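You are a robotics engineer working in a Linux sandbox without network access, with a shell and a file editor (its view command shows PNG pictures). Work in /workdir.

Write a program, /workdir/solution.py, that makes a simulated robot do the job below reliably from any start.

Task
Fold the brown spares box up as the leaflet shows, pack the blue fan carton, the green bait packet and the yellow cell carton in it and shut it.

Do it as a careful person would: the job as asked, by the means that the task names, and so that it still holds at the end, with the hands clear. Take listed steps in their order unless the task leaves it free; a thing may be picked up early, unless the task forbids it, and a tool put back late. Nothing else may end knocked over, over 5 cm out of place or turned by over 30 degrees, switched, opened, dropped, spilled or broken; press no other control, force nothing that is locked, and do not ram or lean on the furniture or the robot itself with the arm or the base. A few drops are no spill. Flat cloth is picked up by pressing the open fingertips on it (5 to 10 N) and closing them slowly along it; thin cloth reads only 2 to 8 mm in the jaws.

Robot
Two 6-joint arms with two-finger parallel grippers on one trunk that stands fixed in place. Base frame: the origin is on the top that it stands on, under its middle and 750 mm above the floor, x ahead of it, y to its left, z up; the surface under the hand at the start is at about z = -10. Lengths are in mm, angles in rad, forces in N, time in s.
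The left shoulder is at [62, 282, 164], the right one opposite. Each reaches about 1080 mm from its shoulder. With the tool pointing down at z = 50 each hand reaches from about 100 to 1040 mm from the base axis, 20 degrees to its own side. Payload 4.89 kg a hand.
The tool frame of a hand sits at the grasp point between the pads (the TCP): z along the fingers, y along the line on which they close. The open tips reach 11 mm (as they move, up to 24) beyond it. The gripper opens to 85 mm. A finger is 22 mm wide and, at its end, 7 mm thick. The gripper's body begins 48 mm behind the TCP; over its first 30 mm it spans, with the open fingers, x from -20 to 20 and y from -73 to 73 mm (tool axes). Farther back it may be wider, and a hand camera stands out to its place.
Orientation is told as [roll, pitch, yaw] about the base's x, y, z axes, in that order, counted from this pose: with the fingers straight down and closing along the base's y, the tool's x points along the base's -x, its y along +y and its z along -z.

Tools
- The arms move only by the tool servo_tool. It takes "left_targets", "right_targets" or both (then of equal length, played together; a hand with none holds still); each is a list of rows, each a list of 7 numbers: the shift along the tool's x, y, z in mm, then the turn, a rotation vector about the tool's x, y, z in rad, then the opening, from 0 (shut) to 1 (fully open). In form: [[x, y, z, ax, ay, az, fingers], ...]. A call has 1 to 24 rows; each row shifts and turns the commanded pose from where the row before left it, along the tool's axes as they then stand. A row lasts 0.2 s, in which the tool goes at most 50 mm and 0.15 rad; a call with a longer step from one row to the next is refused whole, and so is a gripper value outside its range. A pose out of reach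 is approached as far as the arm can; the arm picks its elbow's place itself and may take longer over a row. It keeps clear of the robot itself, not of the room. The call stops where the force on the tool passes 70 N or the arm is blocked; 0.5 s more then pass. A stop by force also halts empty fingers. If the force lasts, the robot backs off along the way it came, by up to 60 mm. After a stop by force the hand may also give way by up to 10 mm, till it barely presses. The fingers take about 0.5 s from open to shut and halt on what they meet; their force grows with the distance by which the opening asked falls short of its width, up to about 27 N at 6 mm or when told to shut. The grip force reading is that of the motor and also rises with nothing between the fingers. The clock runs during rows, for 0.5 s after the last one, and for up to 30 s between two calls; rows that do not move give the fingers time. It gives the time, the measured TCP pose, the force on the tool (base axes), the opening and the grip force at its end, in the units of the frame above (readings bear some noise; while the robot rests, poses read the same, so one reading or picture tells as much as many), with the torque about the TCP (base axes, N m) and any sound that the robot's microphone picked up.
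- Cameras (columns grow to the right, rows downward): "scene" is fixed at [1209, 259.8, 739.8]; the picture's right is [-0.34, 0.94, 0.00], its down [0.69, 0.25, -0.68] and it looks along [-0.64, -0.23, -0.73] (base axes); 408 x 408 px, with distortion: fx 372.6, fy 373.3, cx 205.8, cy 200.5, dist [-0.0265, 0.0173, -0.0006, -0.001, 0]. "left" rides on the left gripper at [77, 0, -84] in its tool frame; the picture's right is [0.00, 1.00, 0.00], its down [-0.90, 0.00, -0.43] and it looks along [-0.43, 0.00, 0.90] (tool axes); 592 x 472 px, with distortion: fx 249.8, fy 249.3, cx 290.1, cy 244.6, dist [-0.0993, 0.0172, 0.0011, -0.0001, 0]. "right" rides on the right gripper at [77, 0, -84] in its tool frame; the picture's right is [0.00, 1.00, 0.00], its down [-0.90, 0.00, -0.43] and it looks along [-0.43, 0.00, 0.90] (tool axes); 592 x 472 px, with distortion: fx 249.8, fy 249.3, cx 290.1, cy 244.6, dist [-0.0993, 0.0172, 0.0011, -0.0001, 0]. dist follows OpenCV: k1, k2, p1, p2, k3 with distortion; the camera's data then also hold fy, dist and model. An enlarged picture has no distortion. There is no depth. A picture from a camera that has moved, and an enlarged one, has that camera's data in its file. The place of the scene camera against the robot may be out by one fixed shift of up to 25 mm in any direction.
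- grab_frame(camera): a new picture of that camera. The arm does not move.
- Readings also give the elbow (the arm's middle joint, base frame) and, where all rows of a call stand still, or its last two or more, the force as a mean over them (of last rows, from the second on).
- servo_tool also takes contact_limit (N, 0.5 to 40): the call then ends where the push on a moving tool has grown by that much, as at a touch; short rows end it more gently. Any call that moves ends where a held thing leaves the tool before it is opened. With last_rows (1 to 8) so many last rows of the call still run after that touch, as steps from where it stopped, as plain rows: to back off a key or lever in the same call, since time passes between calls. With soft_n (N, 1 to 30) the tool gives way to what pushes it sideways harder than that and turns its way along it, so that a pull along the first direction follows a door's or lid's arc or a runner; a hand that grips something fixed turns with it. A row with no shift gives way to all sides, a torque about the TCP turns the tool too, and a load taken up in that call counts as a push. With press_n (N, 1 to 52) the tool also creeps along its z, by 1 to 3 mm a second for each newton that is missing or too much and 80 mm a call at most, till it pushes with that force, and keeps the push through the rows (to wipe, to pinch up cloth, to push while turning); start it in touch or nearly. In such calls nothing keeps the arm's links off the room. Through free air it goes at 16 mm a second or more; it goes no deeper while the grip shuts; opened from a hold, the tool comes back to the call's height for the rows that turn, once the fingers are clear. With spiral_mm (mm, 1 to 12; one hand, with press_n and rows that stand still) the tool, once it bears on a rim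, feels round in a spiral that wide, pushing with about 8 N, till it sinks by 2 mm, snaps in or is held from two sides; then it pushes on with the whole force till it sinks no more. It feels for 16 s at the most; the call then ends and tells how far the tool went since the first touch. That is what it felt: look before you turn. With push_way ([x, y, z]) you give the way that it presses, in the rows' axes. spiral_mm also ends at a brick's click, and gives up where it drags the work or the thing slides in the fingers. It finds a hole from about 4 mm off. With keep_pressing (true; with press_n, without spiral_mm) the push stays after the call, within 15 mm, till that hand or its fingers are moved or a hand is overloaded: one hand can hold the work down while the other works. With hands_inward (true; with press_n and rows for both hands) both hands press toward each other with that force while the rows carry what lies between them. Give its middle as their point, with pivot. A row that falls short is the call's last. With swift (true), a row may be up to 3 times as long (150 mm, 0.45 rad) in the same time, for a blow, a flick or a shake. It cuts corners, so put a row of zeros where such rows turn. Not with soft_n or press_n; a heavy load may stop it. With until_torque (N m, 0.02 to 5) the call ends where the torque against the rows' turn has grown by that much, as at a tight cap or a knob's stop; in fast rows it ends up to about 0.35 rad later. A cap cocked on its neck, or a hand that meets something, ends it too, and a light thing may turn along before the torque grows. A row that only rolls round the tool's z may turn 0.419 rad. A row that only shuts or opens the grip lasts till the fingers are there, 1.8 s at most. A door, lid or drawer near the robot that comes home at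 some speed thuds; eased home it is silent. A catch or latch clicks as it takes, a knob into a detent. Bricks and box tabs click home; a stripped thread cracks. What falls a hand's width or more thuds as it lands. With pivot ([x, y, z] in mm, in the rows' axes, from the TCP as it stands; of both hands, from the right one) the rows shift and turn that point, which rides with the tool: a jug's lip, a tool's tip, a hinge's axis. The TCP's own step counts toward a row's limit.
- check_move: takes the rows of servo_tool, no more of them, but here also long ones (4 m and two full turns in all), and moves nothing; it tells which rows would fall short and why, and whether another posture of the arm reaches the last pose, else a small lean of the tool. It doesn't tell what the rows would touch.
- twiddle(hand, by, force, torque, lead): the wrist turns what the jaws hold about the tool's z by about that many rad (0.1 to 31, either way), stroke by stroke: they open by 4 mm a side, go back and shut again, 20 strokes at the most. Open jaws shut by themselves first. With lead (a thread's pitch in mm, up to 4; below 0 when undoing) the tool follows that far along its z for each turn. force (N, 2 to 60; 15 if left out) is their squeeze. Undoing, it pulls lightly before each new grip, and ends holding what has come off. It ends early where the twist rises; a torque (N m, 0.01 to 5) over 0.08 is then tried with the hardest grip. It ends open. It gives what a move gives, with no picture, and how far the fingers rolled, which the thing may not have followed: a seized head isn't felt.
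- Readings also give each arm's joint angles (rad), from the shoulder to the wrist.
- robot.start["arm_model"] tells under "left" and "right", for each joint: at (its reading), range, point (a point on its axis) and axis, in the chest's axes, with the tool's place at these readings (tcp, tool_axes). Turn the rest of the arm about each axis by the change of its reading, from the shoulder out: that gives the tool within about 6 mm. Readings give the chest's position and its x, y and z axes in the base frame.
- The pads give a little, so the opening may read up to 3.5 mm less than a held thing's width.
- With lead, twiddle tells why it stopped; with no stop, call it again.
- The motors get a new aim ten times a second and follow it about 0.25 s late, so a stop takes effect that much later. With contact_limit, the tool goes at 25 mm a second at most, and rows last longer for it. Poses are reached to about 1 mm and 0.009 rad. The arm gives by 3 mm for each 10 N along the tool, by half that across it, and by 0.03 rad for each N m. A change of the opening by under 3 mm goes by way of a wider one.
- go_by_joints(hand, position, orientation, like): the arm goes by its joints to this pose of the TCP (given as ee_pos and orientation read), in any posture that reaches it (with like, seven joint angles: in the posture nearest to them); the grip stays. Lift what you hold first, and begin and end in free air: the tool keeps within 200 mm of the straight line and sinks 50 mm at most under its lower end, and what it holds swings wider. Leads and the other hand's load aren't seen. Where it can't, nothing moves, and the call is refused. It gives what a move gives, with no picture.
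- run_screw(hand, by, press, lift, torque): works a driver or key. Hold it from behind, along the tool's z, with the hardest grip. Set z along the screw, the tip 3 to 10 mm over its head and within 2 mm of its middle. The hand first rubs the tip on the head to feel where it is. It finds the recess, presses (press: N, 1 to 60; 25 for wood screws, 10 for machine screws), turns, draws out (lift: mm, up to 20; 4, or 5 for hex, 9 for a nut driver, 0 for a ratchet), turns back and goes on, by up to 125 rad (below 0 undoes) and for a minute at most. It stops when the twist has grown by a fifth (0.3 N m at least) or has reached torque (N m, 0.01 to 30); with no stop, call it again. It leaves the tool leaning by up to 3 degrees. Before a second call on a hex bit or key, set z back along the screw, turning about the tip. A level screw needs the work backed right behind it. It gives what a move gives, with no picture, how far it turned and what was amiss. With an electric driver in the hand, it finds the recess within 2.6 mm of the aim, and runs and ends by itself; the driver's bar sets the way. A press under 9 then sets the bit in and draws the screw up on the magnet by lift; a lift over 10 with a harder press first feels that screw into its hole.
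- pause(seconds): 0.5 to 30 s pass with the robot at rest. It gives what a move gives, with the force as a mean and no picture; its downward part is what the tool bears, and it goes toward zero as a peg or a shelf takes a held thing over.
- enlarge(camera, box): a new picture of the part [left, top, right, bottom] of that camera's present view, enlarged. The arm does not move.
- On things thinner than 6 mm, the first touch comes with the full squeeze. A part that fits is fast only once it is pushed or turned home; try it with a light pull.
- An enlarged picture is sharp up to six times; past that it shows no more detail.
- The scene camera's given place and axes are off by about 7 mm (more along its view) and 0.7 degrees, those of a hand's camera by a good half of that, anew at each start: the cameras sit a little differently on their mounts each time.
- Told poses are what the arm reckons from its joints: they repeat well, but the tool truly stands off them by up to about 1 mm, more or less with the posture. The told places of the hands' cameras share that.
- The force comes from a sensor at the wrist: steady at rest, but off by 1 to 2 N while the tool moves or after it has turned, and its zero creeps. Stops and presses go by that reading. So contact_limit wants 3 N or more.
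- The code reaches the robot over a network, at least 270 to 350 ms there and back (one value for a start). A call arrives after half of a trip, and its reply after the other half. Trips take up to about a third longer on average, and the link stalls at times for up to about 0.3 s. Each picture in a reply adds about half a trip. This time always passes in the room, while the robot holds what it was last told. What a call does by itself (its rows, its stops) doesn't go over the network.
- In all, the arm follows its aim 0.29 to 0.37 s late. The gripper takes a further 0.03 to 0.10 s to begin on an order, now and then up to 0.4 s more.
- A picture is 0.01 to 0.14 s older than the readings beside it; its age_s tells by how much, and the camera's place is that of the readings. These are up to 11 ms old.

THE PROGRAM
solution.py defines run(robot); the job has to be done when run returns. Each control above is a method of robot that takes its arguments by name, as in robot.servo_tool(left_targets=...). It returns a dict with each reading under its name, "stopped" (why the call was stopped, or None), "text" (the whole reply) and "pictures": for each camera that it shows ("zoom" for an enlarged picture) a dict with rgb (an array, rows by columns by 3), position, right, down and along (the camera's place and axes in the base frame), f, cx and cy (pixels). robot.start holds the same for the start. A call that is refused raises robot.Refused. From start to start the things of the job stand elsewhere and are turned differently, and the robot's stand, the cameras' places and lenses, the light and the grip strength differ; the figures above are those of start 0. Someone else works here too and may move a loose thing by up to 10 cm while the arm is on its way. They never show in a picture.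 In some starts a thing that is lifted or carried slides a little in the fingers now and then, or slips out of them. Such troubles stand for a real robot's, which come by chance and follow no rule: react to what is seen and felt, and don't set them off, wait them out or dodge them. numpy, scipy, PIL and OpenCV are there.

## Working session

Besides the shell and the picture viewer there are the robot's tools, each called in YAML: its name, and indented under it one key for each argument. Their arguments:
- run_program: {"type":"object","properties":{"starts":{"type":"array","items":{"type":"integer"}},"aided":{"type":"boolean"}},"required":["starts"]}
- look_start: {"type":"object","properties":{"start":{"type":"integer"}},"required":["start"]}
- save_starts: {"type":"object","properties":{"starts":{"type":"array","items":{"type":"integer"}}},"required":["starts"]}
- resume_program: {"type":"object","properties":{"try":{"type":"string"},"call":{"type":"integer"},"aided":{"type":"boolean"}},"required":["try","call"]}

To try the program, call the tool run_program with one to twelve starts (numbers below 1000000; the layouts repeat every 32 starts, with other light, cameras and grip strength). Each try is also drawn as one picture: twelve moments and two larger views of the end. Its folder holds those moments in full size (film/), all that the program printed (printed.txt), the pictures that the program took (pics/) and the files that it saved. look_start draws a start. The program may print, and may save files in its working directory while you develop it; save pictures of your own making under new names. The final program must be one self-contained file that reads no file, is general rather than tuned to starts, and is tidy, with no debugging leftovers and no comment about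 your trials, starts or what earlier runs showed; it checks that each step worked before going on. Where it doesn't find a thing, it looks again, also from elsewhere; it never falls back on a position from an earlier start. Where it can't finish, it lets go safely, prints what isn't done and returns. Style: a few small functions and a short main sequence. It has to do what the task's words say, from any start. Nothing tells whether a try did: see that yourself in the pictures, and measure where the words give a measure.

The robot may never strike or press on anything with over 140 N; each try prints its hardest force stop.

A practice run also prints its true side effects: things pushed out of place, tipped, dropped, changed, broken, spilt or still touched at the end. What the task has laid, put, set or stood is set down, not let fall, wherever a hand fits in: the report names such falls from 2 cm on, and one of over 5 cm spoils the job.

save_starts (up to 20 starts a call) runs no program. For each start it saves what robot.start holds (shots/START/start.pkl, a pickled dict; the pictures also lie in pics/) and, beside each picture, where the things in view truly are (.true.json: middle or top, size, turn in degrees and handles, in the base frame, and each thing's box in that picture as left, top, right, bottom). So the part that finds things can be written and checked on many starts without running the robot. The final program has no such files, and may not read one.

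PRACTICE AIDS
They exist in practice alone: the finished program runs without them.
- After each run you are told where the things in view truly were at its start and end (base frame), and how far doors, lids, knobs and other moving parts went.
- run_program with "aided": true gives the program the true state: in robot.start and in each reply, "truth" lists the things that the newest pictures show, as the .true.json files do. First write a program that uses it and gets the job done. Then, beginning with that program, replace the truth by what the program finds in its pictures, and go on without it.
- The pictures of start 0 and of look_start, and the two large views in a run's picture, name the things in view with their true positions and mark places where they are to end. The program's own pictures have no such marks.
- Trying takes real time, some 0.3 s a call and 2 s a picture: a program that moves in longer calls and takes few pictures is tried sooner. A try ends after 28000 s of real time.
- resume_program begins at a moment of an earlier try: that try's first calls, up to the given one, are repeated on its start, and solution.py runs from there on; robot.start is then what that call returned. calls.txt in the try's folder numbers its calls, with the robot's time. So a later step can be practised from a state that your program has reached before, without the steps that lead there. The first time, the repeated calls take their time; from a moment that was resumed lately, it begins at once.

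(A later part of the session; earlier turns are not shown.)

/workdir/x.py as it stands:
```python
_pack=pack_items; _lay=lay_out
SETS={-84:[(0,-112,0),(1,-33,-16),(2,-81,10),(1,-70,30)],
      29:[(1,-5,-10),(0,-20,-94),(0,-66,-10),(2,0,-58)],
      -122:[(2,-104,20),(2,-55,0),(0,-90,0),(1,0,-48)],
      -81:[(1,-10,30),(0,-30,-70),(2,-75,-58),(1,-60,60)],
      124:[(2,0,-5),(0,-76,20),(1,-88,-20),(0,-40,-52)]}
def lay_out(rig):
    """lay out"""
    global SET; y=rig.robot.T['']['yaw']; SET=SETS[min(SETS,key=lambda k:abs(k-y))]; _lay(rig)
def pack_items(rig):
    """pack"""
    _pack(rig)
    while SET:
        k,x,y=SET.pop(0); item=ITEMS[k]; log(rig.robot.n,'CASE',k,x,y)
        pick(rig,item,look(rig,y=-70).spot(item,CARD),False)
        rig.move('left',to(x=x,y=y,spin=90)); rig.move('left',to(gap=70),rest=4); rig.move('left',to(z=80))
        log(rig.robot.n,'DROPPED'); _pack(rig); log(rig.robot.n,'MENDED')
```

```bash
cd /workdir && cat src/a_rig.py && cat mk.py
```

```text
import re
from collections import namedtuple
from contextlib import contextmanager, suppress

import cv2
import numpy as np
from scipy.ndimage import gaussian_filter, map_coordinates
from scipy.optimize import least_squares
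from scipy.spatial.transform import Rotation

TABLE = -10.0
DOWN = np.diag([-1.0, 1.0, -1.0])
ARM_FOOT = {'left': (60, 420), 'right': (60, -420)}
LEAST_SPIN = {'left': -15, 'right': 15}
FIELDS = ('x', 'y', 'z', 'spin', 'lean_x', 'lean_y', 'gap')
to = dict


class Unfinished(Exception):
    """A step did not work."""


def tries(trouble, ways=range(3)):
    """Yields each way to try; a loop that uses them all up has failed."""
    yield from ways
    raise Unfinished(trouble)


def sin(degrees):
    return np.sin(np.radians(degrees))


def cos(degrees):
    return np.cos(np.radians(degrees))


def wrap(degrees, period=360):
    return (degrees + period / 2) % period - period / 2


def turned(points, degrees):
    return np.asarray(points, float) @ [[cos(degrees), sin(degrees)], [-sin(degrees), cos(degrees)]]


def placed(points, place):
    """Points of a frame that lies at place = (x, y, yaw), in the base frame."""
    return turned(points, place[2]) + place[:2]


def tip_length(gap):
    """How far the fingertips reach beyond the TCP."""
    return np.sqrt(57.5 ** 2 - (gap / 2 - 5.7) ** 2) - 33.4


def tool_frame(pose):
    lean = Rotation.from_rotvec([-pose[5], pose[4], 0], degrees=True)
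    axes = (lean * Rotation.from_euler('z', pose[3] - 180, degrees=True)).as_matrix() @ DOWN
    return pose[:3] + [0, 0, TABLE] - tip_length(pose[6]) * axes[:, 2], axes


def servo_row(start, end):
    (here, axes), (there, new_axes) = tool_frame(start), tool_frame(end)
    turn = Rotation.from_matrix(axes.T @ new_axes).as_rotvec()
    return np.r_[(there - here) @ axes, turn, np.clip(end[6] / 85, 0, 1)].round(7).tolist()


class Rig:
    """Moves the hands through waypoints given in the frame at self.place, which is that of the box.

    A pose holds FIELDS: the point between the fingertips (z above the table), the azimuth of the
    hand's camera, the degrees by which the wrist leans toward x and y, and the opening in mm.
    """

    def __init__(self, robot):
        self.robot, self.state, self.clicks = robot, robot.start, 0
        self.place, self.angles, self.clear_from = np.zeros(3), {}, 0
        self.aim = {hand: self.measured(hand) for hand in ARM_FOOT}
        self.mounts = {hand: np.zeros(6) for hand in ARM_FOOT}

    @contextmanager
    def frame(self, *place):
        outer, self.place = self.place, np.array(place, float)
        try:
            yield
        finally:
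            self.place = outer

    def subframe(self, x, y, yaw):
        return self.frame(*placed((x, y), self.place), self.place[2] + yaw)

    def measured(self, hand):
        turn = Rotation.from_euler('xyz', self.state[hand + '_orientation'])
        up, gap = turn.apply([0, 0, 1]), min(self.state[hand + '_opening'], 85)
        lean = np.degrees(up[:2]) / np.sinc(np.arccos(min(up[2], 1)) / np.pi)
        spin = (Rotation.from_rotvec([lean[1], -lean[0], 0], degrees=True) * turn).as_rotvec(degrees=True)[2]
        tip = self.state[hand + '_ee_pos'] - tip_length(gap) * up - [0, 0, TABLE]
        return np.r_[tip, (spin + 180 - LEAST_SPIN[hand]) % 360 + LEAST_SPIN[hand], lean, gap]

    def local(self, pose):
        yaw = self.place[2]
        values = np.r_[turned(pose[:2] - self.place[:2], -yaw), pose[2], pose[3] - yaw, turned(pose[4:6], -yaw), pose[6]]
        return dict(zip(FIELDS, values))

    def pose(self, hand):
        return self.local(self.measured(hand))

    def force(self, hand):
        return np.array(self.state[hand + '_wrist_force'])

    def changed(self, hand, pose, change):
        p = np.array(list({**self.local(pose), **change}.values()), float)
        spin = (p[3] + self.place[2] - LEAST_SPIN[hand]) % 360 + LEAST_SPIN[hand]
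        return np.r_[placed(p[:2], self.place), p[2], spin, turned(p[4:6], self.place[2]), p[6]]

    def move(self, hand, *waypoints, step=30, rest=0, **options):
        """Each waypoint names the fields that change; step is in mm a row, rest in rows at the end."""
        path = [self.aim[hand]]
        for change in waypoints:
            end = self.changed(hand, path[-1], change)
            span = end - path[-1]
            rows = 1 + int(max(np.linalg.norm(span[:3]) / step, np.linalg.norm(span[3:6]) / 8))
            path.extend(np.linspace(path[-1], end, rows + 1)[1:])
        self.play({hand: path + path[-1:] * rest}, options)
        if self.aim[hand][2] > 65:
            # Rows are relative, so in free air the reckoned aim is drawn toward the readings.
            self.aim[hand][:6] += wrap(self.measured(hand) - self.aim[hand])[:6] / 2

    def play(self, paths, options):
        """Card that slides off a finger ends a call as a lost load; both hands then take up their aims again."""
        while max(map(len, paths.values())) > 1:
            rows = {hand + '_targets': list(map(servo_row, path, path[1:25])) for hand, path in paths.items()}
            self.note(self.robot.servo_tool(**rows, **options))
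            lost = re.search(r'row (\d+).*left the tool', self.state['text'])
            here = {hand: np.r_[self.measured(hand)[:6], aim[6]] for hand, aim in self.aim.items()}
            if not lost and (self.state['stopped'] or 'out of reach' in self.state['text']):
                self.aim.update({hand: here[hand] for hand in (here if self.state['stopped'] else paths)})
                if 'contact_limit' in options:
                    return
                raise Unfinished('a move fell short: ' + (self.state['stopped'] or 'out of reach'))
            done = int(lost[1]) if lost else max(map(len, rows.values()))
            paths = {hand: path[done:] for hand, path in paths.items()}
            self.aim.update({hand: path[0] for hand, path in paths.items()})
            if lost:
                length = max(map(len, paths.values()))
                paths = {hand: [*np.linspace(np.r_[here[hand][:6], aim[6]], aim, 5), *paths.get(hand, [aim] * length)]
                         for hand, aim in self.aim.items()}

    def wait(self, seconds):
        self.note(self.robot.pause(seconds=seconds))

    def note(self, state):
        self.state = state
        self.clicks += state['text'].count('click')
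"""mk.py [final] | [until=STEP] [from=RUN:STEP]"""
import sys,py_compile,re
o=dict(a.split('=') if '=' in a else (a,1) for a in sys.argv[1:])
s=''.join(open(f'/workdir/src/{n}.py').read() for n in('a_rig','b_eye','c_job'))
if 'final' not in o:
    s+=open('/workdir/src/z_dbg.py').read()+f"UNTIL={o.get('until')!r}\nFROM=None\n"
    if 'from' in o:
        r,st=o['from'].split(':'); s+=f"FROM=({o.get('as',st)!r},{open(f'/workdir/runs/{r}/at_{st}.pkl','rb').read()!r})\n"
        print('resume call',re.search(r'(\d+) STEP '+st,open(f'/workdir/runs/{r}/log.txt').read())[1])
    if 'extra' in o: s+=open(o['extra']).read()
open('/workdir/solution.py','w').write(s); py_compile.compile('/workdir/solution.py',doraise=True); print('built',s.count('\n'))
```

```bash
cd /workdir && cat src/b_eye.py && cat src/z_dbg.py
```

```text
def blank_panels():
    """Each panel's parent and its outline on the flat blank, from one end of its crease to the other."""
    def mirrored(*half):
        return [*half, *[(-x, y) for x, y in half[::-1]]]
    panels = {
        'base': (None, mirrored((81.5, 61.6), (81.5, -61.6))),
        'front wall': ('base', mirrored((82.5, -61.6), (82.5, -106.6))),
        'wall top': ('front wall', mirrored((79, -106.6), (79, -113.4))),
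        'inner wall': ('wall top', mirrored((79, -113.4), (76, -155), (61, -155), (60, -158), (29, -158), (28, -155))),
        'back wall': (None, mirrored((82.5, 61.6), (82.5, 106.5))),
        'lid': ('back wall', mirrored((77, 106.5), (77, 219.8))),
        'flap': ('lid', mirrored((72, 219.8), (60, 256)))}
    for s, side in SIDES.items():
        for name, parent, outline in (
                ('side', 'base', [(81.5, -58.3), (126.5, -58.3), (126.5, 58.3), (81.5, 58.3)]),
                ('front ear', side + ' side', [(84, -58.3), (84, -116.3), (114.5, -116.3), (124.5, -96), (124.5, -58.3)]),
                ('back ear', side + ' side', [(84, 58.3), (84, 110.3), (114.5, 110.3), (124.5, 90), (124.5, 58.3)]),
                ('wing', 'lid', [(77, 112), (89, 116.5), (104, 134.5), (114, 152.5), (114, 199), (77, 212)])):
            panels[f'{side} {name}'] = (parent, [(s * x, y) for x, y in outline])
    return {name: (parent, np.c_[outline, np.full(len(outline), CARD)]) for name, (parent, outline) in panels.items()}


def strokes(outline):
    """Cuts an outline into short pieces: an array of pieces by two ends by xyz."""
    ends = [np.linspace(a, b, 1 + int(np.linalg.norm(b - a) / 5)) for a, b in zip(outline, outline[1:])]
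    return np.concatenate([np.stack([e[:-1], e[1:]], 1) for e in ends])


def crease_under(point):
    for name, (_, flat) in PANELS.items():
        if np.linalg.norm(flat[[0, -1]] - point, axis=1).sum() < np.linalg.norm(flat[0] - flat[-1]) + 0.1:
            return name


Lie = namedtuple('Lie', 'place size miss')
SQUARE = np.array([(-1, -1), (1, -1), (1, 1), (-1, 1), (-1, -1)]) / 2
SIDES = {1: 'right', -1: 'left'}
CARD = 3.0
STAND = 190
PANELS = blank_panels()
CREASES = {name: [crease_under(piece.mean(0)) for piece in strokes(flat)] for name, (_, flat) in PANELS.items()}


def lineage(name):
    return [name, *lineage(PANELS[name][0])] if name else []


def folded(points, name, angles):
    """Where points of a flat panel come to lie when the creases are bent by these angles."""
    for link in lineage(name):
        flat = PANELS[link][1]
        crease = (flat[0] - flat[-1]) / np.linalg.norm(flat[0] - flat[-1])
        angle = angles.get(link, 0) * np.sign(np.cross(crease, flat[1] - flat[0])[2])
        points = (points - flat[0]) @ Rotation.from_rotvec(-angle * crease, degrees=True).as_matrix() + flat[0]
    return points


def visible_pieces(names, angles, eye):
    """The cut edges and bent creases of these panels, as far as no panel hides them from the eye."""
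    pieces = np.concatenate([folded(strokes(PANELS[name][1]), name, angles)[[not c or angles.get(c, 0) > 45 for c in CREASES[name]]]
                             for name in names])
    for name, (_, flat) in PANELS.items():
        outline = folded(flat, name, angles)
        axes = np.linalg.svd(outline - outline[0])[2]
        corners, start, ends = ((p - outline[0]) @ axes.T for p in (outline, eye, pieces.mean(1)))
        crossing = start + (ends - start) * start[2] / (start[2] - ends[:, 2:] + 1e-9)
        sides = np.cross(np.roll(corners, -1, 0) - corners, crossing[:, None] - corners)[..., 2]
        pieces = pieces[~((ends[:, 2] * np.sign(start[2]) < -2) & ((sides >= 0).all(1) | (sides <= 0).all(1)))]
    return pieces


class View:
    """A hand camera's picture laid out on the table around the camera, at one cell per mm."""
    REACH = 450

    def __init__(self, picture, mount):
        self.told_axes = np.array([picture[key] for key in ('right', 'down', 'along')])
        self.told_eye = np.array(picture['position']) - [0, 0, TABLE]
        self.mount = mount
        x, y = np.mgrid[-self.REACH:self.REACH, -self.REACH:self.REACH]
        rays = np.dstack([x, y, np.full(x.shape, -self.told_eye[2])]) @ self.told_axes.T
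        u, v = (rays[..., i] / np.maximum(rays[..., 2], 1) for i in (0, 1))
        (k1, k2, p1, p2, k3), r = picture['dist'], u * u + v * v
        bulge = 1 + k1 * r + k2 * r ** 2 + k3 * r ** 3
        column = picture['cx'] + picture['f'] * (u * bulge + 2 * p1 * u * v + p2 * (r + 2 * u * u))
        row = picture['cy'] + picture['fy'] * (v * bulge + 2 * p2 * u * v + p1 * (r + 2 * v * v))
        column[r > 2.5] = -9
        self.rgb = cv2.remap(np.asarray(picture['rgb'], np.uint8), np.dstack([column, row]).astype('f4'), None, cv2.INTER_LINEAR)
        self.edges = self.edge_field() * cv2.erode(self.rgb.any(2).astype('u1'), np.ones((21, 21)))
        self.smooth = gaussian_filter(self.edges, 1.5)

    def edge_field(self):
        """Edges of brightness and of colour, as complex numbers at twice the edge's angle and at most 1 long."""
        red, green, blue = cv2.split(np.log(self.rgb.astype('f4') + 10))
        channels = cv2.merge([green, 3 * (red - green), 1.5 * (green - blue)])
        detail = cv2.GaussianBlur(channels, (0, 0), 1) - cv2.GaussianBlur(channels, (0, 0), 5)
        across, along = np.gradient(detail, axis=(0, 1))
        field = ((along - 1j * across) ** 2).sum(2)
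        return field / (abs(field) + gaussian_filter(abs(field), 4) + 0.008 ** 2)

    def cells(self, points, place):
        """Where points of a frame that lies at place show in the view."""
        rays = np.concatenate([placed(points[..., :2], place), points[..., 2:]], -1) - self.told_eye
        slant = Rotation.from_rotvec(self.mount[3:], degrees=True).as_matrix()
        rays = (rays @ self.told_axes.T - self.mount[:3]) @ slant @ self.told_axes
        return self.REACH - rays[..., :2] * self.told_eye[2] / rays[..., 2:]

    def response(self, pieces, place, offsets=(0,)):
        """How well an edge runs along each piece at these offsets from it, the offset cells and the pieces' normals."""
        ends = self.cells(pieces, place)
        way = np.exp(1j * np.angle((ends[:, 1] - ends[:, 0]) @ [1, 1j]))
        normals = np.c_[-way.imag, way.real]
        cells = ends.mean(1) + np.multiply.outer(offsets, normals)
        return (map_coordinates(self.smooth, cells.T, order=1).T / way ** 2).real, cells, normals

    def match(self, pieces, place):
        """The mean edge strength under those pieces that are in the picture."""
        strength = self.response(pieces, place)[0]
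        return strength.sum() / (np.count_nonzero(strength) + 8)

    def eye(self, place):
        return np.r_[turned(self.told_eye[:2] - place[:2], -place[2]), self.told_eye[2]]

    def steady_pieces(self, angles, place):
        """The edges in view of those panels that lie flat or stand square."""
        steady = [name for name in PANELS if all(link == 'base' or angles.get(link, 0) in (0, 90) for link in lineage(name))]
        return visible_pieces(steady, angles, self.eye(place))

    def slope(self, name, outlined, angles, place):
        """The angle of a panel at which the outlined ones, which swing with it, show best."""
        return max(range(0, 100, 2), key=lambda a: self.match(visible_pieces(outlined, {**angles, name: a}, self.eye(place)), place))

    def bend(self, name, angles, place):
        """The angle at which the corrugated edge of a raised panel shows best; 1 if it does not show."""
        def clarity(angle):
            points = folded(strokes(PANELS[name][1]), name, {**angles, name: angle}).mean(1)
            cells = self.cells(points[cut & (points[:, 2] > 20)], place)
            return np.percentile(map_coordinates(grain, cells.T, order=1), 30) if len(cells) > 3 else 0
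        cut, green = np.equal(CREASES[name], None), np.log(self.rgb[..., 1] + 10.0)
        grain = gaussian_filter(abs(gaussian_filter(green, 0.8) - gaussian_filter(green, 2)), 2)
        best = max(range(-41, 111, 2), key=clarity)
        return best if clarity(best) > 0.015 else 1

    def locate(self, pieces, guess):
        return fit(lambda place: [(self, pieces, place)], guess, [20, 20, 5])

    def search(self, pieces, near, span, swing):
        """The place within span mm and swing degrees of near at which most of the pieces lie on edges."""
        coarse, steps = np.pad(gaussian_filter(self.edges, 3)[::4, ::4], 200), span // 4
        best = (-np.inf, None)
        for yaw in near[2] + np.arange(-swing, swing, 1.5):
            _, cells, normals = self.response(pieces, np.r_[near[:2], yaw])
            score = -sum((coarse[i - steps:i + steps, j - steps:j + steps] / complex(*normal) ** 2).real
                         for (i, j), normal in zip((cells[0] / 4 + 200.5).astype(int), normals))
            shift = 4 * (np.array(np.unravel_index(score.argmax(), score.shape)) - steps)
            best = max(best, (score.max(), (*(near[:2] + shift), yaw)))
        return np.array(best[1])

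    def patches(self, low, high):
        """The outlines of the larger patches between two HSV colours, beyond the robot's stand."""
        mask = cv2.inRange(cv2.cvtColor(cv2.GaussianBlur(self.rgb, (0, 0), 0.8), cv2.COLOR_RGB2HSV), low, high)
        mask[:max(0, int(self.REACH + STAND - self.told_eye[0]))] = 0
        mask = cv2.morphologyEx(cv2.morphologyEx(mask, cv2.MORPH_OPEN, np.ones((3, 3))), cv2.MORPH_CLOSE, np.ones((7, 7)))
        hulls = map(cv2.convexHull, cv2.findContours(mask, cv2.RETR_EXTERNAL, cv2.CHAIN_APPROX_NONE)[0])
        return [hull[:, 0, ::-1] for hull in hulls if cv2.contourArea(hull) > 800]

    def cover(self, outline, size, floor, yaw):
        """The lie, near this yaw, in which a block of this size best covers the outline."""
        corners = np.array([(x, y, z) for x, y in SQUARE for z in (0, 1)]) * size + [0, 0, floor]
        ways = np.array([cos(np.arange(0, 360, 10)), sin(np.arange(0, 360, 10))])

        def misses(place):
            margins = (self.cells(corners, place) @ ways).max(0) - (outline @ ways).max(0)
            return margins - 0.7 * margins.mean()
        result = least_squares(misses, [*(outline.mean(0) - self.REACH + self.told_eye[:2]), yaw], max_nfev=15)
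        return Lie(result.x, size, np.sqrt(np.mean(result.fun ** 2)))

    def spot(self, item, floor):
        """How the item, flat or on edge on a floor of this height, fits a patch of its colour; None if it does not."""
        a, b, c = item.size
        lies = [self.cover(outline, size, floor, yaw) for outline in self.patches(*item.colours)
                for size in ((a, b, c), (c, b, a), (c, a, b)) for yaw in range(0, 180, 30)]
        return min((lie for lie in lies if lie.miss < 3), key=lambda lie: lie.miss + 0.5 * (lie.size != item.size), default=None)


def fit(model, guess, doubt, widths=(8, 5, 3, 3)):
    """Adjusts the guess till the model's pieces lie on edges. Gives it and the mean edge strength under them.

    model(values) gives (view, pieces, place) for each view; doubt is how far each value may be off.
    """
    values = guess = np.array(guess, float)
    for width in widths:
        offsets, matches = np.arange(-width, width + 0.1, 0.25), []
        for view, pieces, place in model(values):
            strength, cells, normals = view.response(pieces, place, offsets)
            pick = (strength * (1 - 0.5 * (offsets[:, None] / width) ** 2)).argmax(0), np.arange(len(pieces))
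            matches.append((cells[pick], normals * strength[pick].clip(0)[:, None]))

        def misses(values):
            across = [((view.cells(pieces.mean(1), place) - cells) * normals).sum(1)
                      for (view, pieces, place), (cells, normals) in zip(model(values), matches)]
            return np.concatenate([*across, (values - guess) / doubt])
        values = least_squares(misses, values, loss='soft_l1', f_scale=0.5, x_scale=doubt, max_nfev=8).x
    return values, min(view.match(pieces, place) for view, pieces, place in model(values))


import pickle,sys,time as _t
np.set_printoptions(suppress=True,precision=1,linewidth=200)
LOG=open('log.txt','w'); SHOTS=[]
def log(*a): print(*a,file=LOG,flush=True)
class Spy:
    def __init__(s,robot): s.r=robot; s.start=robot.start; s.Refused=robot.Refused; s.T={}; s.t=robot.start.get('time',0); s.n=0; s.take(robot.start)
    def take(s,r):
        s.t=r.get('time',s.t)
        for t in r.get('truth') or []: s.T[t['name'].replace('brown spares box','').strip()]=dict(t,time=s.t)
    def __getattr__(s,n):
        def f(**kw):
            r=getattr(s.r,n)(**kw); s.n+=1; s.take(r)
            if n in('servo_tool','pause'):
                odd=[l[:110] for l in r['text'].split('\n') if not l.startswith(('time','left_','right_','chest','left joints','right joints','stops so'))]
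                if odd: log('  !',s.n,odd)
            return r
        return f
def short(n): return ''.join(w[0] for w in n.split())
LAST={}
def tplace(g):
    T=g.robot.T
    if '' not in T: return g.place
    if T['']['time']<T.get('inside',T[''])['time']: return np.r_[T['inside']['top'][:2]-turned((0,1.7),T['inside']['yaw']),T['inside']['yaw']]
    return np.array([*T['']['centre'][:2],T['']['yaw']])
def show(g,tag,h):
    T=g.robot.T; p=g.pose(h); A={short(n):round(t['now']) for n,t in T.items() if 'now' in t}
    if '' in T: A['box']=(*map(int,tplace(g)),T['']['tilt'])
    for i in ITEMS:
        if i.name in T: A[i.name[:3]]=(*map(int,T[i.name]['centre']),int(T[i.name]['yaw']),T[i.name]['tilt'])
    ch={k:v for k,v in A.items() if k not in LAST or np.abs(np.subtract(v,LAST[k])).max()>1}; LAST.update(ch)
    log(f"{g.robot.n} {tag} {h[0]}({p['x']:.1f} {p['y']:.1f} {p['z']:.1f}) g{p['gap']:.0f} F{np.linalg.norm(g.force(h)):.0f}",*[f'{k}={v}'.replace(' ','') for k,v in ch.items()])
_move=Rig.move
def move(g,h,*a,**k):
    try: return _move(g,h,*a,**k)
    finally: show(g,sys._getframe(1).f_code.co_name,h)
Rig.move=move
_picture,_look,_survey,_fit,_bend,_spot,_attempt,_run=picture,look,survey,fit,View.bend,View.spot,attempt,run
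G=None; Q=[]
def picture(rig,hand):
    p=rig.robot.grab_frame(camera=hand)['pictures'][hand]
    SHOTS.append((sys._getframe(2).f_code.co_name,dict(p,hand=hand,rgb=cv2.imencode('.png',np.asarray(p['rgb'],np.uint8))[1],n=rig.robot.n,mount=rig.mounts[hand].copy(),angles=dict(rig.angles),place=rig.place.copy()),dict(rig.robot.T),rig.robot.t))
    return View(p,rig.mounts[hand])
def fit(*a):
    r=_fit(*a); Q.append(round(r[1],2)); return r
def err(g):
    e=g.place-tplace(g); e[2]=wrap(e[2]); q=' '.join(map(str,Q)); Q.clear(); return f'{g.place} err {e} q {q}'
def look(g,*a,**k):
    try: return _look(g,*a,**k)
    finally: log(g.robot.n,'LOOK',len(SHOTS)-1,err(g))
def survey(g,h):
    try: return _survey(g,h)
    finally: log(g.robot.n,'SURVEY',err(g),g.mounts[h])
def bend(v,name,*a):
    r=_bend(v,name,*a); log(G.robot.n,'BEND',name,r,'true',G.robot.T.get(name.replace('flap','lid flap').replace('wing','lid wing'),{}).get('now')); return r
def spot(v,item,floor):
    r=_spot(v,item,floor); t=G.robot.T.get(item.name)
    log(G.robot.n,'SPOT',item.name[:3],*((r.place,r.size,round(r.miss,1),'box',turned(r.place[:2]-G.place[:2],-G.place[2])) if r else (None,)),*(('err',r.place[:2]-t['centre'][:2]) if t and r else ())); return r
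_slope=View.slope
def slope(v,name,*a):
    r=_slope(v,name,*a); log(G.robot.n,'SLOPE',name,r,'true',G.robot.T.get(name,{}).get('now')); return r
View.bend,View.spot,View.slope=bend,spot,slope
def attempt(g,step):
    global G,FROM; G=g
    if FROM:
        if step.__name__!=FROM[0]: return True
        g.__dict__.update(pickle.loads(FROM[1])); FROM=None
    if step.__name__==UNTIL: return False
    log(g.robot.n,'STEP',step.__name__,round(g.robot.t),round(_t.time()-T0))
    pickle.dump({k:v for k,v in g.__dict__.items() if k not in('robot','state')},open(f'at_{step.__name__}.pkl','wb'))
    return _attempt(g,step)
def print(*a):
    import builtins; builtins.print(G.robot.n,*a) ; LOG.write(f'{G.robot.n} PRINT {a}\n')
def log(*a): LOG.write(' '.join(map(str,a))+'\n'); LOG.flush()
def run(robot):
    global T0; T0=_t.time()
    try: _run(Spy(robot))
    finally: log('END',round(_t.time()-T0),LAST); pickle.dump(SHOTS,open('shots.pkl','wb'))
```

```bash
cd /workdir && sed -i 's/spot(item,CARD),False)/spot(item,CARD),rim(rig.place,(163,117)))/' x.py && python mk.py extra=x.py && mkdir -p old/v63 && cp src/*.py x.py old/v63/
```

```text
built 1006
```

run_program:
  starts: [16,40,85,45,64]
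  aided: true

```text
start 16: the program ran to its end; ended at 1785 s after 631 calls; force stops 0; side effects: none; picture: runs/063_start16/film.png
truly, at the start (base frame, mm): brown spares box middle [631.0, -118.0, -8.0], turned -84.0 degrees; blue fan carton middle [278.0, -32.0, 11.0], turned -76.0 degrees; brown spares box inside top [633.0, -118.0, -7.0], turned -84.0 degrees; green bait packet middle [359.0, -7.0, 11.0], turned -73.0 degrees; yellow cell carton middle [440.0, 18.0, 12.0], turned -69.0 degrees; box leaflet middle [740.0, -359.0, 123.0], turned -169.0 degrees; brown spares box right front ear middle [556.0, -231.0, -8.0], turned to -0.0 degrees (shut 90.0, open 0.0); brown spares box right side middle [643.0, -222.0, -8.0], turned to -0.0 degrees (shut 90.0, open 0.0); brown spares box left side middle [620.0, -15.0, -8.0], turned to -0.0 degrees (shut 90.0, open 0.0); brown spares box left back ear middle [703.0, -6.0, -8.0], turned to 0.0 degrees (shut 90.0, open 0.0); brown spares box left front ear middle [534.0, -24.0, -8.0], turned to -0.0 degrees (shut 90.0, open 0.0); brown spares box front wall middle [548.0, -127.0, -8.0], turned to -0.0 degrees (shut 90.0, open 0.0); brown spares box right back ear middle [726.0, -212.0, -8.0], turned to 0.0 degrees (shut 90.0, open 0.0); brown spares box wall top middle [522.0, -130.0, -8.0], turned to -0.0 degrees (shut 90.0, open 0.0); brown spares box inner wall middle [497.0, -133.0, -8.0], turned to 0.0 degrees (shut 90.0, open 0.0); brown spares box left lid wing middle [786.0, -7.0, -8.0], turned to 0.0 degrees (shut 90.0, open 0.0)
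truly, at the end (base frame, mm): brown spares box middle [731.0, 130.0, -8.0], turned -20.0 degrees; blue fan carton middle [697.0, 128.0, 2.0], turned 70.0 degrees; brown spares box inside top [731.0, 131.0, -7.0], turned -20.0 degrees; green bait packet middle [687.0, 184.0, 33.0], turned -96.0 degrees; yellow cell carton middle [760.0, 99.0, 3.0], turned -110.0 degrees; brown spares box left lid wing middle [705.0, 274.0, 75.0], turned to 98.0 degrees (shut 90.0, open 0.0); brown spares box lid flap middle [791.0, 293.0, 118.0], turned to 54.4 degrees (shut 90.0, open 0.0); brown spares box lid middle [778.0, 257.0, 61.0], turned to -0.1 degrees (shut 90.0, open 0.0); brown spares box left back ear middle [699.0, 205.0, 14.0], turned to 86.1 degrees (shut 90.0, open 0.0); brown spares box left side middle [654.0, 158.0, 14.0], turned to 89.9 degrees (shut 90.0, open 0.0); brown spares box back wall middle [758.0, 203.0, 7.0], turned to 43.3 degrees (shut 90.0, open 0.0); narrow parts board middle [359.0, -7.0, -4.0], turned -73.0 degrees; brown spares box right lid wing middle [845.0, 222.0, 75.0], turned to 97.1 degrees (shut 90.0, open 0.0); brown spares box left front ear middle [661.0, 93.0, 14.0], turned to 89.6 degrees (shut 90.0, open 0.0); brown spares box right back ear middle [803.0, 164.0, 14.0], turned to 92.5 degrees (shut 90.0, open 0.0); brown spares box wall top middle [711.0, 75.0, 37.0], turned to 85.3 degrees (shut 90.0, open 0.0)
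truly, parts that move: brown spares box right front ear turns from 90 (shut) to 0 (open) degrees: -0 at the start, -40.9 to 138.7 on the way, 89.6 at the end; brown spares box right side turns from 90 (shut) to 0 (open) degrees: -0 at the start, -0 to 149.7 on the way, 89.7 at the end; brown spares box left side turns from 90 (shut) to 0 (open) degrees: -0 at the start, -0 to 151.2 on the way, 89.9 at the end; brown spares box left back ear turns from 90 (shut) to 0 (open) degrees: 0 at the start, -47.1 to 154.8 on the way, 86.1 at the end; brown spares box left front ear turns from 90 (shut) to 0 (open) degrees: -0 at the start, -47.2 to 135 on the way, 89.6 at the end; brown spares box front wall turns from 90 (shut) to 0 (open) degrees: -0 at the start, -0.1 to 90.5 on the way, 89.4 at the end; brown spares box right back ear turns from 90 (shut) to 0 (open) degrees: 0 at the start, -40.9 to 159.6 on the way, 92.5 at the end; brown spares box wall top turns from 90 (shut) to 0 (open) degrees: -0 at the start, -0 to 98.5 on the way, 85.3 at the end
411 Could not pack: the hand does not get over the yellow cell carton.
627 Could not pack: they do not all lie in the box.
631 Not done: pack; shut the lid

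start 40: the program ran to its end; ended at 1577 s after 542 calls; force stops 0; side effects: spare fan was dropped, not set down; blue fan carton was let fall 5 cm into its place; picture: runs/063_start40/film.png
truly, at the start (base frame, mm): brown spares box middle [839.0, -50.0, -8.0], turned 29.0 degrees; blue fan carton middle [384.0, 54.0, 11.0], turned -89.0 degrees; brown spares box inside top [838.0, -49.0, -7.0], turned 29.0 degrees; green bait packet middle [468.0, 60.0, 11.0], turned -86.0 degrees; yellow cell carton middle [553.0, 66.0, 12.0], turned -83.0 degrees; brown spares box lid flap middle [722.0, 157.0, -8.0], turned to 0.0 degrees (shut 90.0, open 0.0); brown spares box left back ear middle [707.0, -28.0, -8.0], turned to 0.0 degrees (shut 90.0, open 0.0); brown spares box left side middle [748.0, -101.0, -8.0], turned to -0.0 degrees (shut 90.0, open 0.0); box leaflet middle [781.0, -366.0, 123.0], turned -162.0 degrees; narrow parts board middle [468.0, 60.0, -4.0], turned -86.0 degrees; brown spares box left lid wing middle [676.0, 49.0, -8.0], turned to 0.0 degrees (shut 90.0, open 0.0); brown spares box left front ear middle [790.0, -177.0, -8.0], turned to -0.0 degrees (shut 90.0, open 0.0); brown spares box lid middle [759.0, 92.0, -8.0], turned to -0.0 degrees (shut 90.0, open 0.0); brown spares box right lid wing middle [839.0, 140.0, -8.0], turned to 0.0 degrees (shut 90.0, open 0.0); brown spares box back wall middle [797.0, 23.0, -8.0], turned to -0.0 degrees (shut 90.0, open 0.0)
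truly, at the end (base frame, mm): brown spares box middle [730.0, 130.0, -8.0], turned -20.0 degrees; blue fan carton middle [679.0, 48.0, -1.0], turned -106.0 degrees; brown spares box inside top [731.0, 132.0, -7.0], turned -20.0 degrees; green bait packet middle [765.0, 145.0, 2.0], turned -110.0 degrees; yellow cell carton middle [758.0, 100.0, 3.0], turned -110.0 degrees; brown spares box left lid wing middle [703.0, 274.0, 76.0], turned to 97.9 degrees (shut 90.0, open 0.0); brown spares box lid flap middle [789.0, 293.0, 119.0], turned to 54.2 degrees (shut 90.0, open 0.0); brown spares box lid middle [776.0, 257.0, 62.0], turned to -0.1 degrees (shut 90.0, open 0.0); brown spares box left back ear middle [697.0, 204.0, 14.0], turned to 90.4 degrees (shut 90.0, open 0.0); brown spares box left side middle [653.0, 158.0, 14.0], turned to 90.0 degrees (shut 90.0, open 0.0); brown spares box back wall middle [757.0, 204.0, 7.0], turned to 43.9 degrees (shut 90.0, open 0.0); brown spares box right lid wing middle [843.0, 223.0, 76.0], turned to 96.8 degrees (shut 90.0, open 0.0); narrow parts board middle [468.0, 60.0, -4.0], turned -86.0 degrees; brown spares box right back ear middle [802.0, 165.0, 14.0], turned to 91.6 degrees (shut 90.0, open 0.0); brown spares box wall top middle [710.0, 75.0, 37.0], turned to 83.6 degrees (shut 90.0, open 0.0); brown spares box inner wall middle [711.0, 79.0, 15.0], turned to 95.5 degrees (shut 90.0, open 0.0)
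truly, parts that move: brown spares box lid flap turns from 90 (shut) to 0 (open) degrees: 0 at the start, 0 to 101.3 on the way, 54.2 at the end; brown spares box left back ear turns from 90 (shut) to 0 (open) degrees: 0 at the start, -49.4 to 156.2 on the way, 90.4 at the end; brown spares box left side turns from 90 (shut) to 0 (open) degrees: -0 at the start, -0 to 151.8 on the way, 90 at the end; brown spares box left lid wing turns from 90 (shut) to 0 (open) degrees: 0 at the start, 0 to 164.1 on the way, 97.9 at the end; brown spares box left front ear turns from 90 (shut) to 0 (open) degrees: -0 at the start, -49.4 to 136.1 on the way, 89.6 at the end; brown spares box lid turns from 90 (shut) to 0 (open) degrees: -0 at the start, -0.5 to 13.2 on the way, -0.1 at the end; brown spares box right lid wing turns from 90 (shut) to 0 (open) degrees: 0 at the start, 0 to 162.3 on the way, 96.8 at the end; brown spares box back wall turns from 90 (shut) to 0 (open) degrees: -0 at the start, -0.1 to 46 on the way, 43.9 at the end
462 Could not pack: they do not all lie in the box.
538 Could not pack: they do not all lie in the box.
542 Not done: pack; shut the lid

start 85: the program ran to its end; ended at 1357 s after 519 calls; force stops 0; side effects: spare cell was dropped, not set down; yellow cell carton was let fall 5 cm into its place; picture: runs/063_start85/film.png
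truly, at the start (base frame, mm): brown spares box middle [775.0, 29.0, -8.0], turned -122.0 degrees; blue fan carton middle [555.0, 61.0, 11.0], turned 88.0 degrees; brown spares box inside top [776.0, 28.0, -7.0], turned -122.0 degrees; green bait packet middle [470.0, 59.0, 11.0], turned 92.0 degrees; yellow cell carton middle [385.0, 56.0, 12.0], turned 95.0 degrees; box leaflet middle [654.0, -268.0, 123.0], turned 179.0 degrees; brown spares box right side middle [720.0, -60.0, -8.0], turned to -0.0 degrees (shut 90.0, open 0.0); brown spares box right front ear middle [646.0, -14.0, -8.0], turned to -0.0 degrees (shut 90.0, open 0.0); brown spares box right back ear middle [791.0, -104.0, -8.0], turned to 0.0 degrees (shut 90.0, open 0.0); brown spares box right lid wing middle [866.0, -138.0, -8.0], turned to 0.0 degrees (shut 90.0, open 0.0); brown spares box left front ear middle [755.0, 163.0, -8.0], turned to -0.0 degrees (shut 90.0, open 0.0); narrow parts board middle [470.0, 59.0, -4.0], turned 92.0 degrees; brown spares box front wall middle [703.0, 73.0, -8.0], turned to -0.0 degrees (shut 90.0, open 0.0); brown spares box inner wall middle [659.0, 100.0, -8.0], turned to 0.0 degrees (shut 90.0, open 0.0); brown spares box wall top middle [681.0, 87.0, -8.0], turned to -0.0 degrees (shut 90.0, open 0.0); brown spares box back wall middle [846.0, -15.0, -8.0], turned to -0.0 degrees (shut 90.0, open 0.0)
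truly, at the end (base frame, mm): brown spares box middle [808.0, 106.0, -8.0], turned 14.0 degrees; blue fan carton middle [774.0, 84.0, 2.0], turned 102.0 degrees; brown spares box inside top [807.0, 108.0, -7.0], turned 14.0 degrees; green bait packet middle [830.0, 139.0, 2.0], turned 103.0 degrees; yellow cell carton middle [865.0, -14.0, 0.0], turned -176.0 degrees; brown spares box lid flap middle [764.0, 277.0, 116.0], turned to 54.8 degrees (shut 90.0, open 0.0); brown spares box left lid wing middle [704.0, 212.0, 74.0], turned to 98.1 degrees (shut 90.0, open 0.0); brown spares box lid middle [774.0, 239.0, 60.0], turned to -0.2 degrees (shut 90.0, open 0.0); box leaflet middle [654.0, -268.0, 123.0], turned 179.0 degrees; brown spares box right lid wing middle [849.0, 248.0, 74.0], turned to 97.1 degrees (shut 90.0, open 0.0); narrow parts board middle [470.0, 59.0, -4.0], turned 92.0 degrees; brown spares box left back ear middle [739.0, 148.0, 14.0], turned to 91.3 degrees (shut 90.0, open 0.0); brown spares box back wall middle [788.0, 182.0, 7.0], turned to 42.3 degrees (shut 90.0, open 0.0); brown spares box left side middle [729.0, 86.0, 14.0], turned to 89.9 degrees (shut 90.0, open 0.0); brown spares box right back ear middle [848.0, 175.0, 14.0], turned to 92.0 degrees (shut 90.0, open 0.0)
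truly, parts that move: brown spares box right side turns from 90 (shut) to 0 (open) degrees: -0 at the start, -0 to 148.6 on the way, 89.5 at the end; brown spares box right front ear turns from 90 (shut) to 0 (open) degrees: -0 at the start, -36.5 to 135.8 on the way, 89.6 at the end; brown spares box right back ear turns from 90 (shut) to 0 (open) degrees: 0 at the start, -36.5 to 158.9 on the way, 92 at the end; brown spares box right lid wing turns from 90 (shut) to 0 (open) degrees: 0 at the start, 0 to 163.4 on the way, 97.1 at the end; brown spares box left front ear turns from 90 (shut) to 0 (open) degrees: -0 at the start, -39.5 to 136.5 on the way, 89.6 at the end; brown spares box front wall turns from 90 (shut) to 0 (open) degrees: -0 at the start, -0.1 to 90.5 on the way, 89.3 at the end; brown spares box inner wall turns from 90 (shut) to 0 (open) degrees: 0 at the start, 0 to 108.8 on the way, 92.4 at the end; brown spares box wall top turns from 90 (shut) to 0 (open) degrees: -0 at the start, -0 to 98 on the way, 86.6 at the end
479 Could not pack: the box is not found again.
513 Could not pack: a move fell short: out of reach.
519 Not done: pack; shut the lid

start 45: the program ran to its end; ended at 1586 s after 558 calls; force stops 0; side effects: none; picture: runs/063_start45/film.png
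truly, at the start (base frame, mm): brown spares box middle [740.0, 63.0, -8.0], turned -81.0 degrees; blue fan carton middle [395.0, -109.0, 11.0], turned -108.0 degrees; brown spares box inside top [741.0, 63.0, -7.0], turned -81.0 degrees; green bait packet middle [477.0, -130.0, 11.0], turned -104.0 degrees; yellow cell carton middle [560.0, -151.0, 12.0], turned -101.0 degrees; box leaflet middle [695.0, -344.0, 123.0], turned 177.0 degrees; brown spares box left side middle [723.0, 166.0, -8.0], turned to -0.0 degrees (shut 90.0, open 0.0); brown spares box left front ear middle [637.0, 152.0, -8.0], turned to -0.0 degrees (shut 90.0, open 0.0); brown spares box left back ear middle [806.0, 179.0, -8.0], turned to 0.0 degrees (shut 90.0, open 0.0); brown spares box front wall middle [657.0, 49.0, -8.0], turned to -0.0 degrees (shut 90.0, open 0.0); brown spares box wall top middle [631.0, 45.0, -8.0], turned to -0.0 degrees (shut 90.0, open 0.0); brown spares box inner wall middle [606.0, 41.0, -8.0], turned to 0.0 degrees (shut 90.0, open 0.0); narrow parts board middle [477.0, -130.0, -4.0], turned -104.0 degrees; brown spares box back wall middle [823.0, 76.0, -8.0], turned to -0.0 degrees (shut 90.0, open 0.0); brown spares box left lid wing middle [889.0, 182.0, -8.0], turned to 0.0 degrees (shut 90.0, open 0.0); brown spares box lid middle [901.0, 89.0, -8.0], turned to -0.0 degrees (shut 90.0, open 0.0)
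truly, at the end (base frame, mm): brown spares box middle [683.0, -10.0, -8.0], turned -19.0 degrees; blue fan carton middle [649.0, 2.0, 2.0], turned 163.0 degrees; brown spares box inside top [683.0, -8.0, -7.0], turned -19.0 degrees; green bait packet middle [717.0, -6.0, 2.0], turned 68.0 degrees; yellow cell carton middle [708.0, -48.0, 3.0], turned -112.0 degrees; brown spares box left lid wing middle [661.0, 161.0, 39.0], turned to 98.0 degrees (shut 90.0, open 0.0); narrow parts board middle [477.0, -130.0, -4.0], turned -104.0 degrees; brown spares box lid flap middle [752.0, 198.0, 42.0], turned to 53.9 degrees (shut 90.0, open 0.0); brown spares box wall top middle [664.0, -65.0, 37.0], turned to 86.8 degrees (shut 90.0, open 0.0); brown spares box left side middle [605.0, 16.0, 14.0], turned to 89.7 degrees (shut 90.0, open 0.0); brown spares box front wall middle [663.0, -68.0, 14.0], turned to 89.3 degrees (shut 90.0, open 0.0); brown spares box inner wall middle [665.0, -61.0, 15.0], turned to 92.2 degrees (shut 90.0, open 0.0); brown spares box lid middle [731.0, 136.0, 23.0], turned to -35.0 degrees (shut 90.0, open 0.0); brown spares box left back ear middle [648.0, 63.0, 14.0], turned to 91.1 degrees (shut 90.0, open 0.0); box leaflet middle [695.0, -344.0, 123.0], turned 177.0 degrees; brown spares box right lid wing middle [803.0, 114.0, 39.0], turned to 97.9 degrees (shut 90.0, open 0.0)
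truly, parts that move: brown spares box left side turns from 90 (shut) to 0 (open) degrees: -0 at the start, -0 to 150.3 on the way, 89.7 at the end; brown spares box left front ear turns from 90 (shut) to 0 (open) degrees: -0 at the start, -43.4 to 133.9 on the way, 89.6 at the end; brown spares box left back ear turns from 90 (shut) to 0 (open) degrees: 0 at the start, -43.4 to 156.5 on the way, 91.1 at the end; brown spares box front wall turns from 90 (shut) to 0 (open) degrees: -0 at the start, -0.1 to 90.5 on the way, 89.3 at the end; brown spares box wall top turns from 90 (shut) to 0 (open) degrees: -0 at the start, -0 to 98.3 on the way, 86.8 at the end; brown spares box inner wall turns from 90 (shut) to 0 (open) degrees: 0 at the start, 0 to 109.7 on the way, 92.2 at the end; brown spares box back wall turns from 90 (shut) to 0 (open) degrees: -0 at the start, -0.2 to 46.5 on the way, 38.4 at the end; brown spares box left lid wing turns from 90 (shut) to 0 (open) degrees: 0 at the start, 0 to 164.8 on the way, 98 at the end
524 Could not shut the lid: the box is not found again.
554 Could not shut the lid: the lid does not stay shut.
558 Not done: shut the lid

start 64: the program ran to its end; ended at 1213 s after 416 calls; force stops 0; side effects: blue fan carton was let fall 3 cm into its place; picture: runs/063_start64/film.png
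truly, at the start (base frame, mm): brown spares box middle [769.0, 53.0, -8.0], turned 124.0 degrees; blue fan carton middle [430.0, -56.0, 11.0], turned 11.0 degrees; brown spares box inside top [767.0, 52.0, -7.0], turned 124.0 degrees; green bait packet middle [409.0, 27.0, 11.0], turned 14.0 degrees; yellow cell carton middle [389.0, 109.0, 12.0], turned 17.0 degrees; box leaflet middle [647.0, -333.0, 123.0], turned 177.0 degrees; brown spares box lid flap middle [571.0, -79.0, -8.0], turned to 0.0 degrees (shut 90.0, open 0.0); brown spares box right side middle [711.0, 140.0, -8.0], turned to -0.0 degrees (shut 90.0, open 0.0); brown spares box right back ear middle [641.0, 93.0, -8.0], turned to 0.0 degrees (shut 90.0, open 0.0); brown spares box left lid wing middle [683.0, -117.0, -8.0], turned to 0.0 degrees (shut 90.0, open 0.0); brown spares box right front ear middle [783.0, 188.0, -8.0], turned to -0.0 degrees (shut 90.0, open 0.0); brown spares box lid middle [633.0, -38.0, -8.0], turned to -0.0 degrees (shut 90.0, open 0.0); brown spares box right lid wing middle [579.0, 38.0, -8.0], turned to 0.0 degrees (shut 90.0, open 0.0); brown spares box left back ear middle [757.0, -80.0, -8.0], turned to 0.0 degrees (shut 90.0, open 0.0); brown spares box back wall middle [699.0, 6.0, -8.0], turned to -0.0 degrees (shut 90.0, open 0.0); brown spares box front wall middle [839.0, 100.0, -8.0], turned to -0.0 degrees (shut 90.0, open 0.0)
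truly, at the end (base frame, mm): brown spares box middle [729.0, 128.0, -8.0], turned -20.0 degrees; blue fan carton middle [674.0, 169.0, 20.0], turned -110.0 degrees; brown spares box inside top [730.0, 130.0, -7.0], turned -20.0 degrees; green bait packet middle [764.0, 145.0, 2.0], turned -110.0 degrees; yellow cell carton middle [757.0, 99.0, 3.0], turned -110.0 degrees; brown spares box left lid wing middle [702.0, 272.0, 75.0], turned to 98.7 degrees (shut 90.0, open 0.0); brown spares box lid flap middle [788.0, 292.0, 118.0], turned to 54.7 degrees (shut 90.0, open 0.0); brown spares box lid middle [775.0, 256.0, 61.0], turned to -0.2 degrees (shut 90.0, open 0.0); brown spares box left back ear middle [696.0, 202.0, 14.0], turned to 90.8 degrees (shut 90.0, open 0.0); brown spares box left side middle [653.0, 156.0, 14.0], turned to 90.1 degrees (shut 90.0, open 0.0); brown spares box back wall middle [756.0, 202.0, 7.0], turned to 43.4 degrees (shut 90.0, open 0.0); narrow parts board middle [409.0, 27.0, -4.0], turned 14.0 degrees; brown spares box right lid wing middle [842.0, 222.0, 75.0], turned to 98.1 degrees (shut 90.0, open 0.0); box leaflet middle [647.0, -333.0, 123.0], turned 177.0 degrees; brown spares box left front ear middle [660.0, 91.0, 14.0], turned to 89.6 degrees (shut 90.0, open 0.0); brown spares box right back ear middle [802.0, 163.0, 14.0], turned to 92.0 degrees (shut 90.0, open 0.0)
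truly, parts that move: brown spares box lid flap turns from 90 (shut) to 0 (open) degrees: 0 at the start, 0 to 102.3 on the way, 54.7 at the end; brown spares box right side turns from 90 (shut) to 0 (open) degrees: -0 at the start, -0 to 153 on the way, 90 at the end; brown spares box right back ear turns from 90 (shut) to 0 (open) degrees: 0 at the start, -53.4 to 159 on the way, 92 at the end; brown spares box left lid wing turns from 90 (shut) to 0 (open) degrees: 0 at the start, 0 to 165.5 on the way, 98.7 at the end; brown spares box right front ear turns from 90 (shut) to 0 (open) degrees: -0 at the start, -53.4 to 136.3 on the way, 89.6 at the end; brown spares box lid turns from 90 (shut) to 0 (open) degrees: -0 at the start, -0.4 to 12.9 on the way, -0.2 at the end; brown spares box right lid wing turns from 90 (shut) to 0 (open) degrees: 0 at the start, 0 to 164.5 on the way, 98.1 at the end; brown spares box left back ear turns from 90 (shut) to 0 (open) degrees: 0 at the start, -55.7 to 156.6 on the way, 90.8 at the end
323 Could not pack: the hand does not get over the yellow cell carton.
412 Could not pack: they do not all lie in the box.
416 Not done: pack; shut the lid
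```

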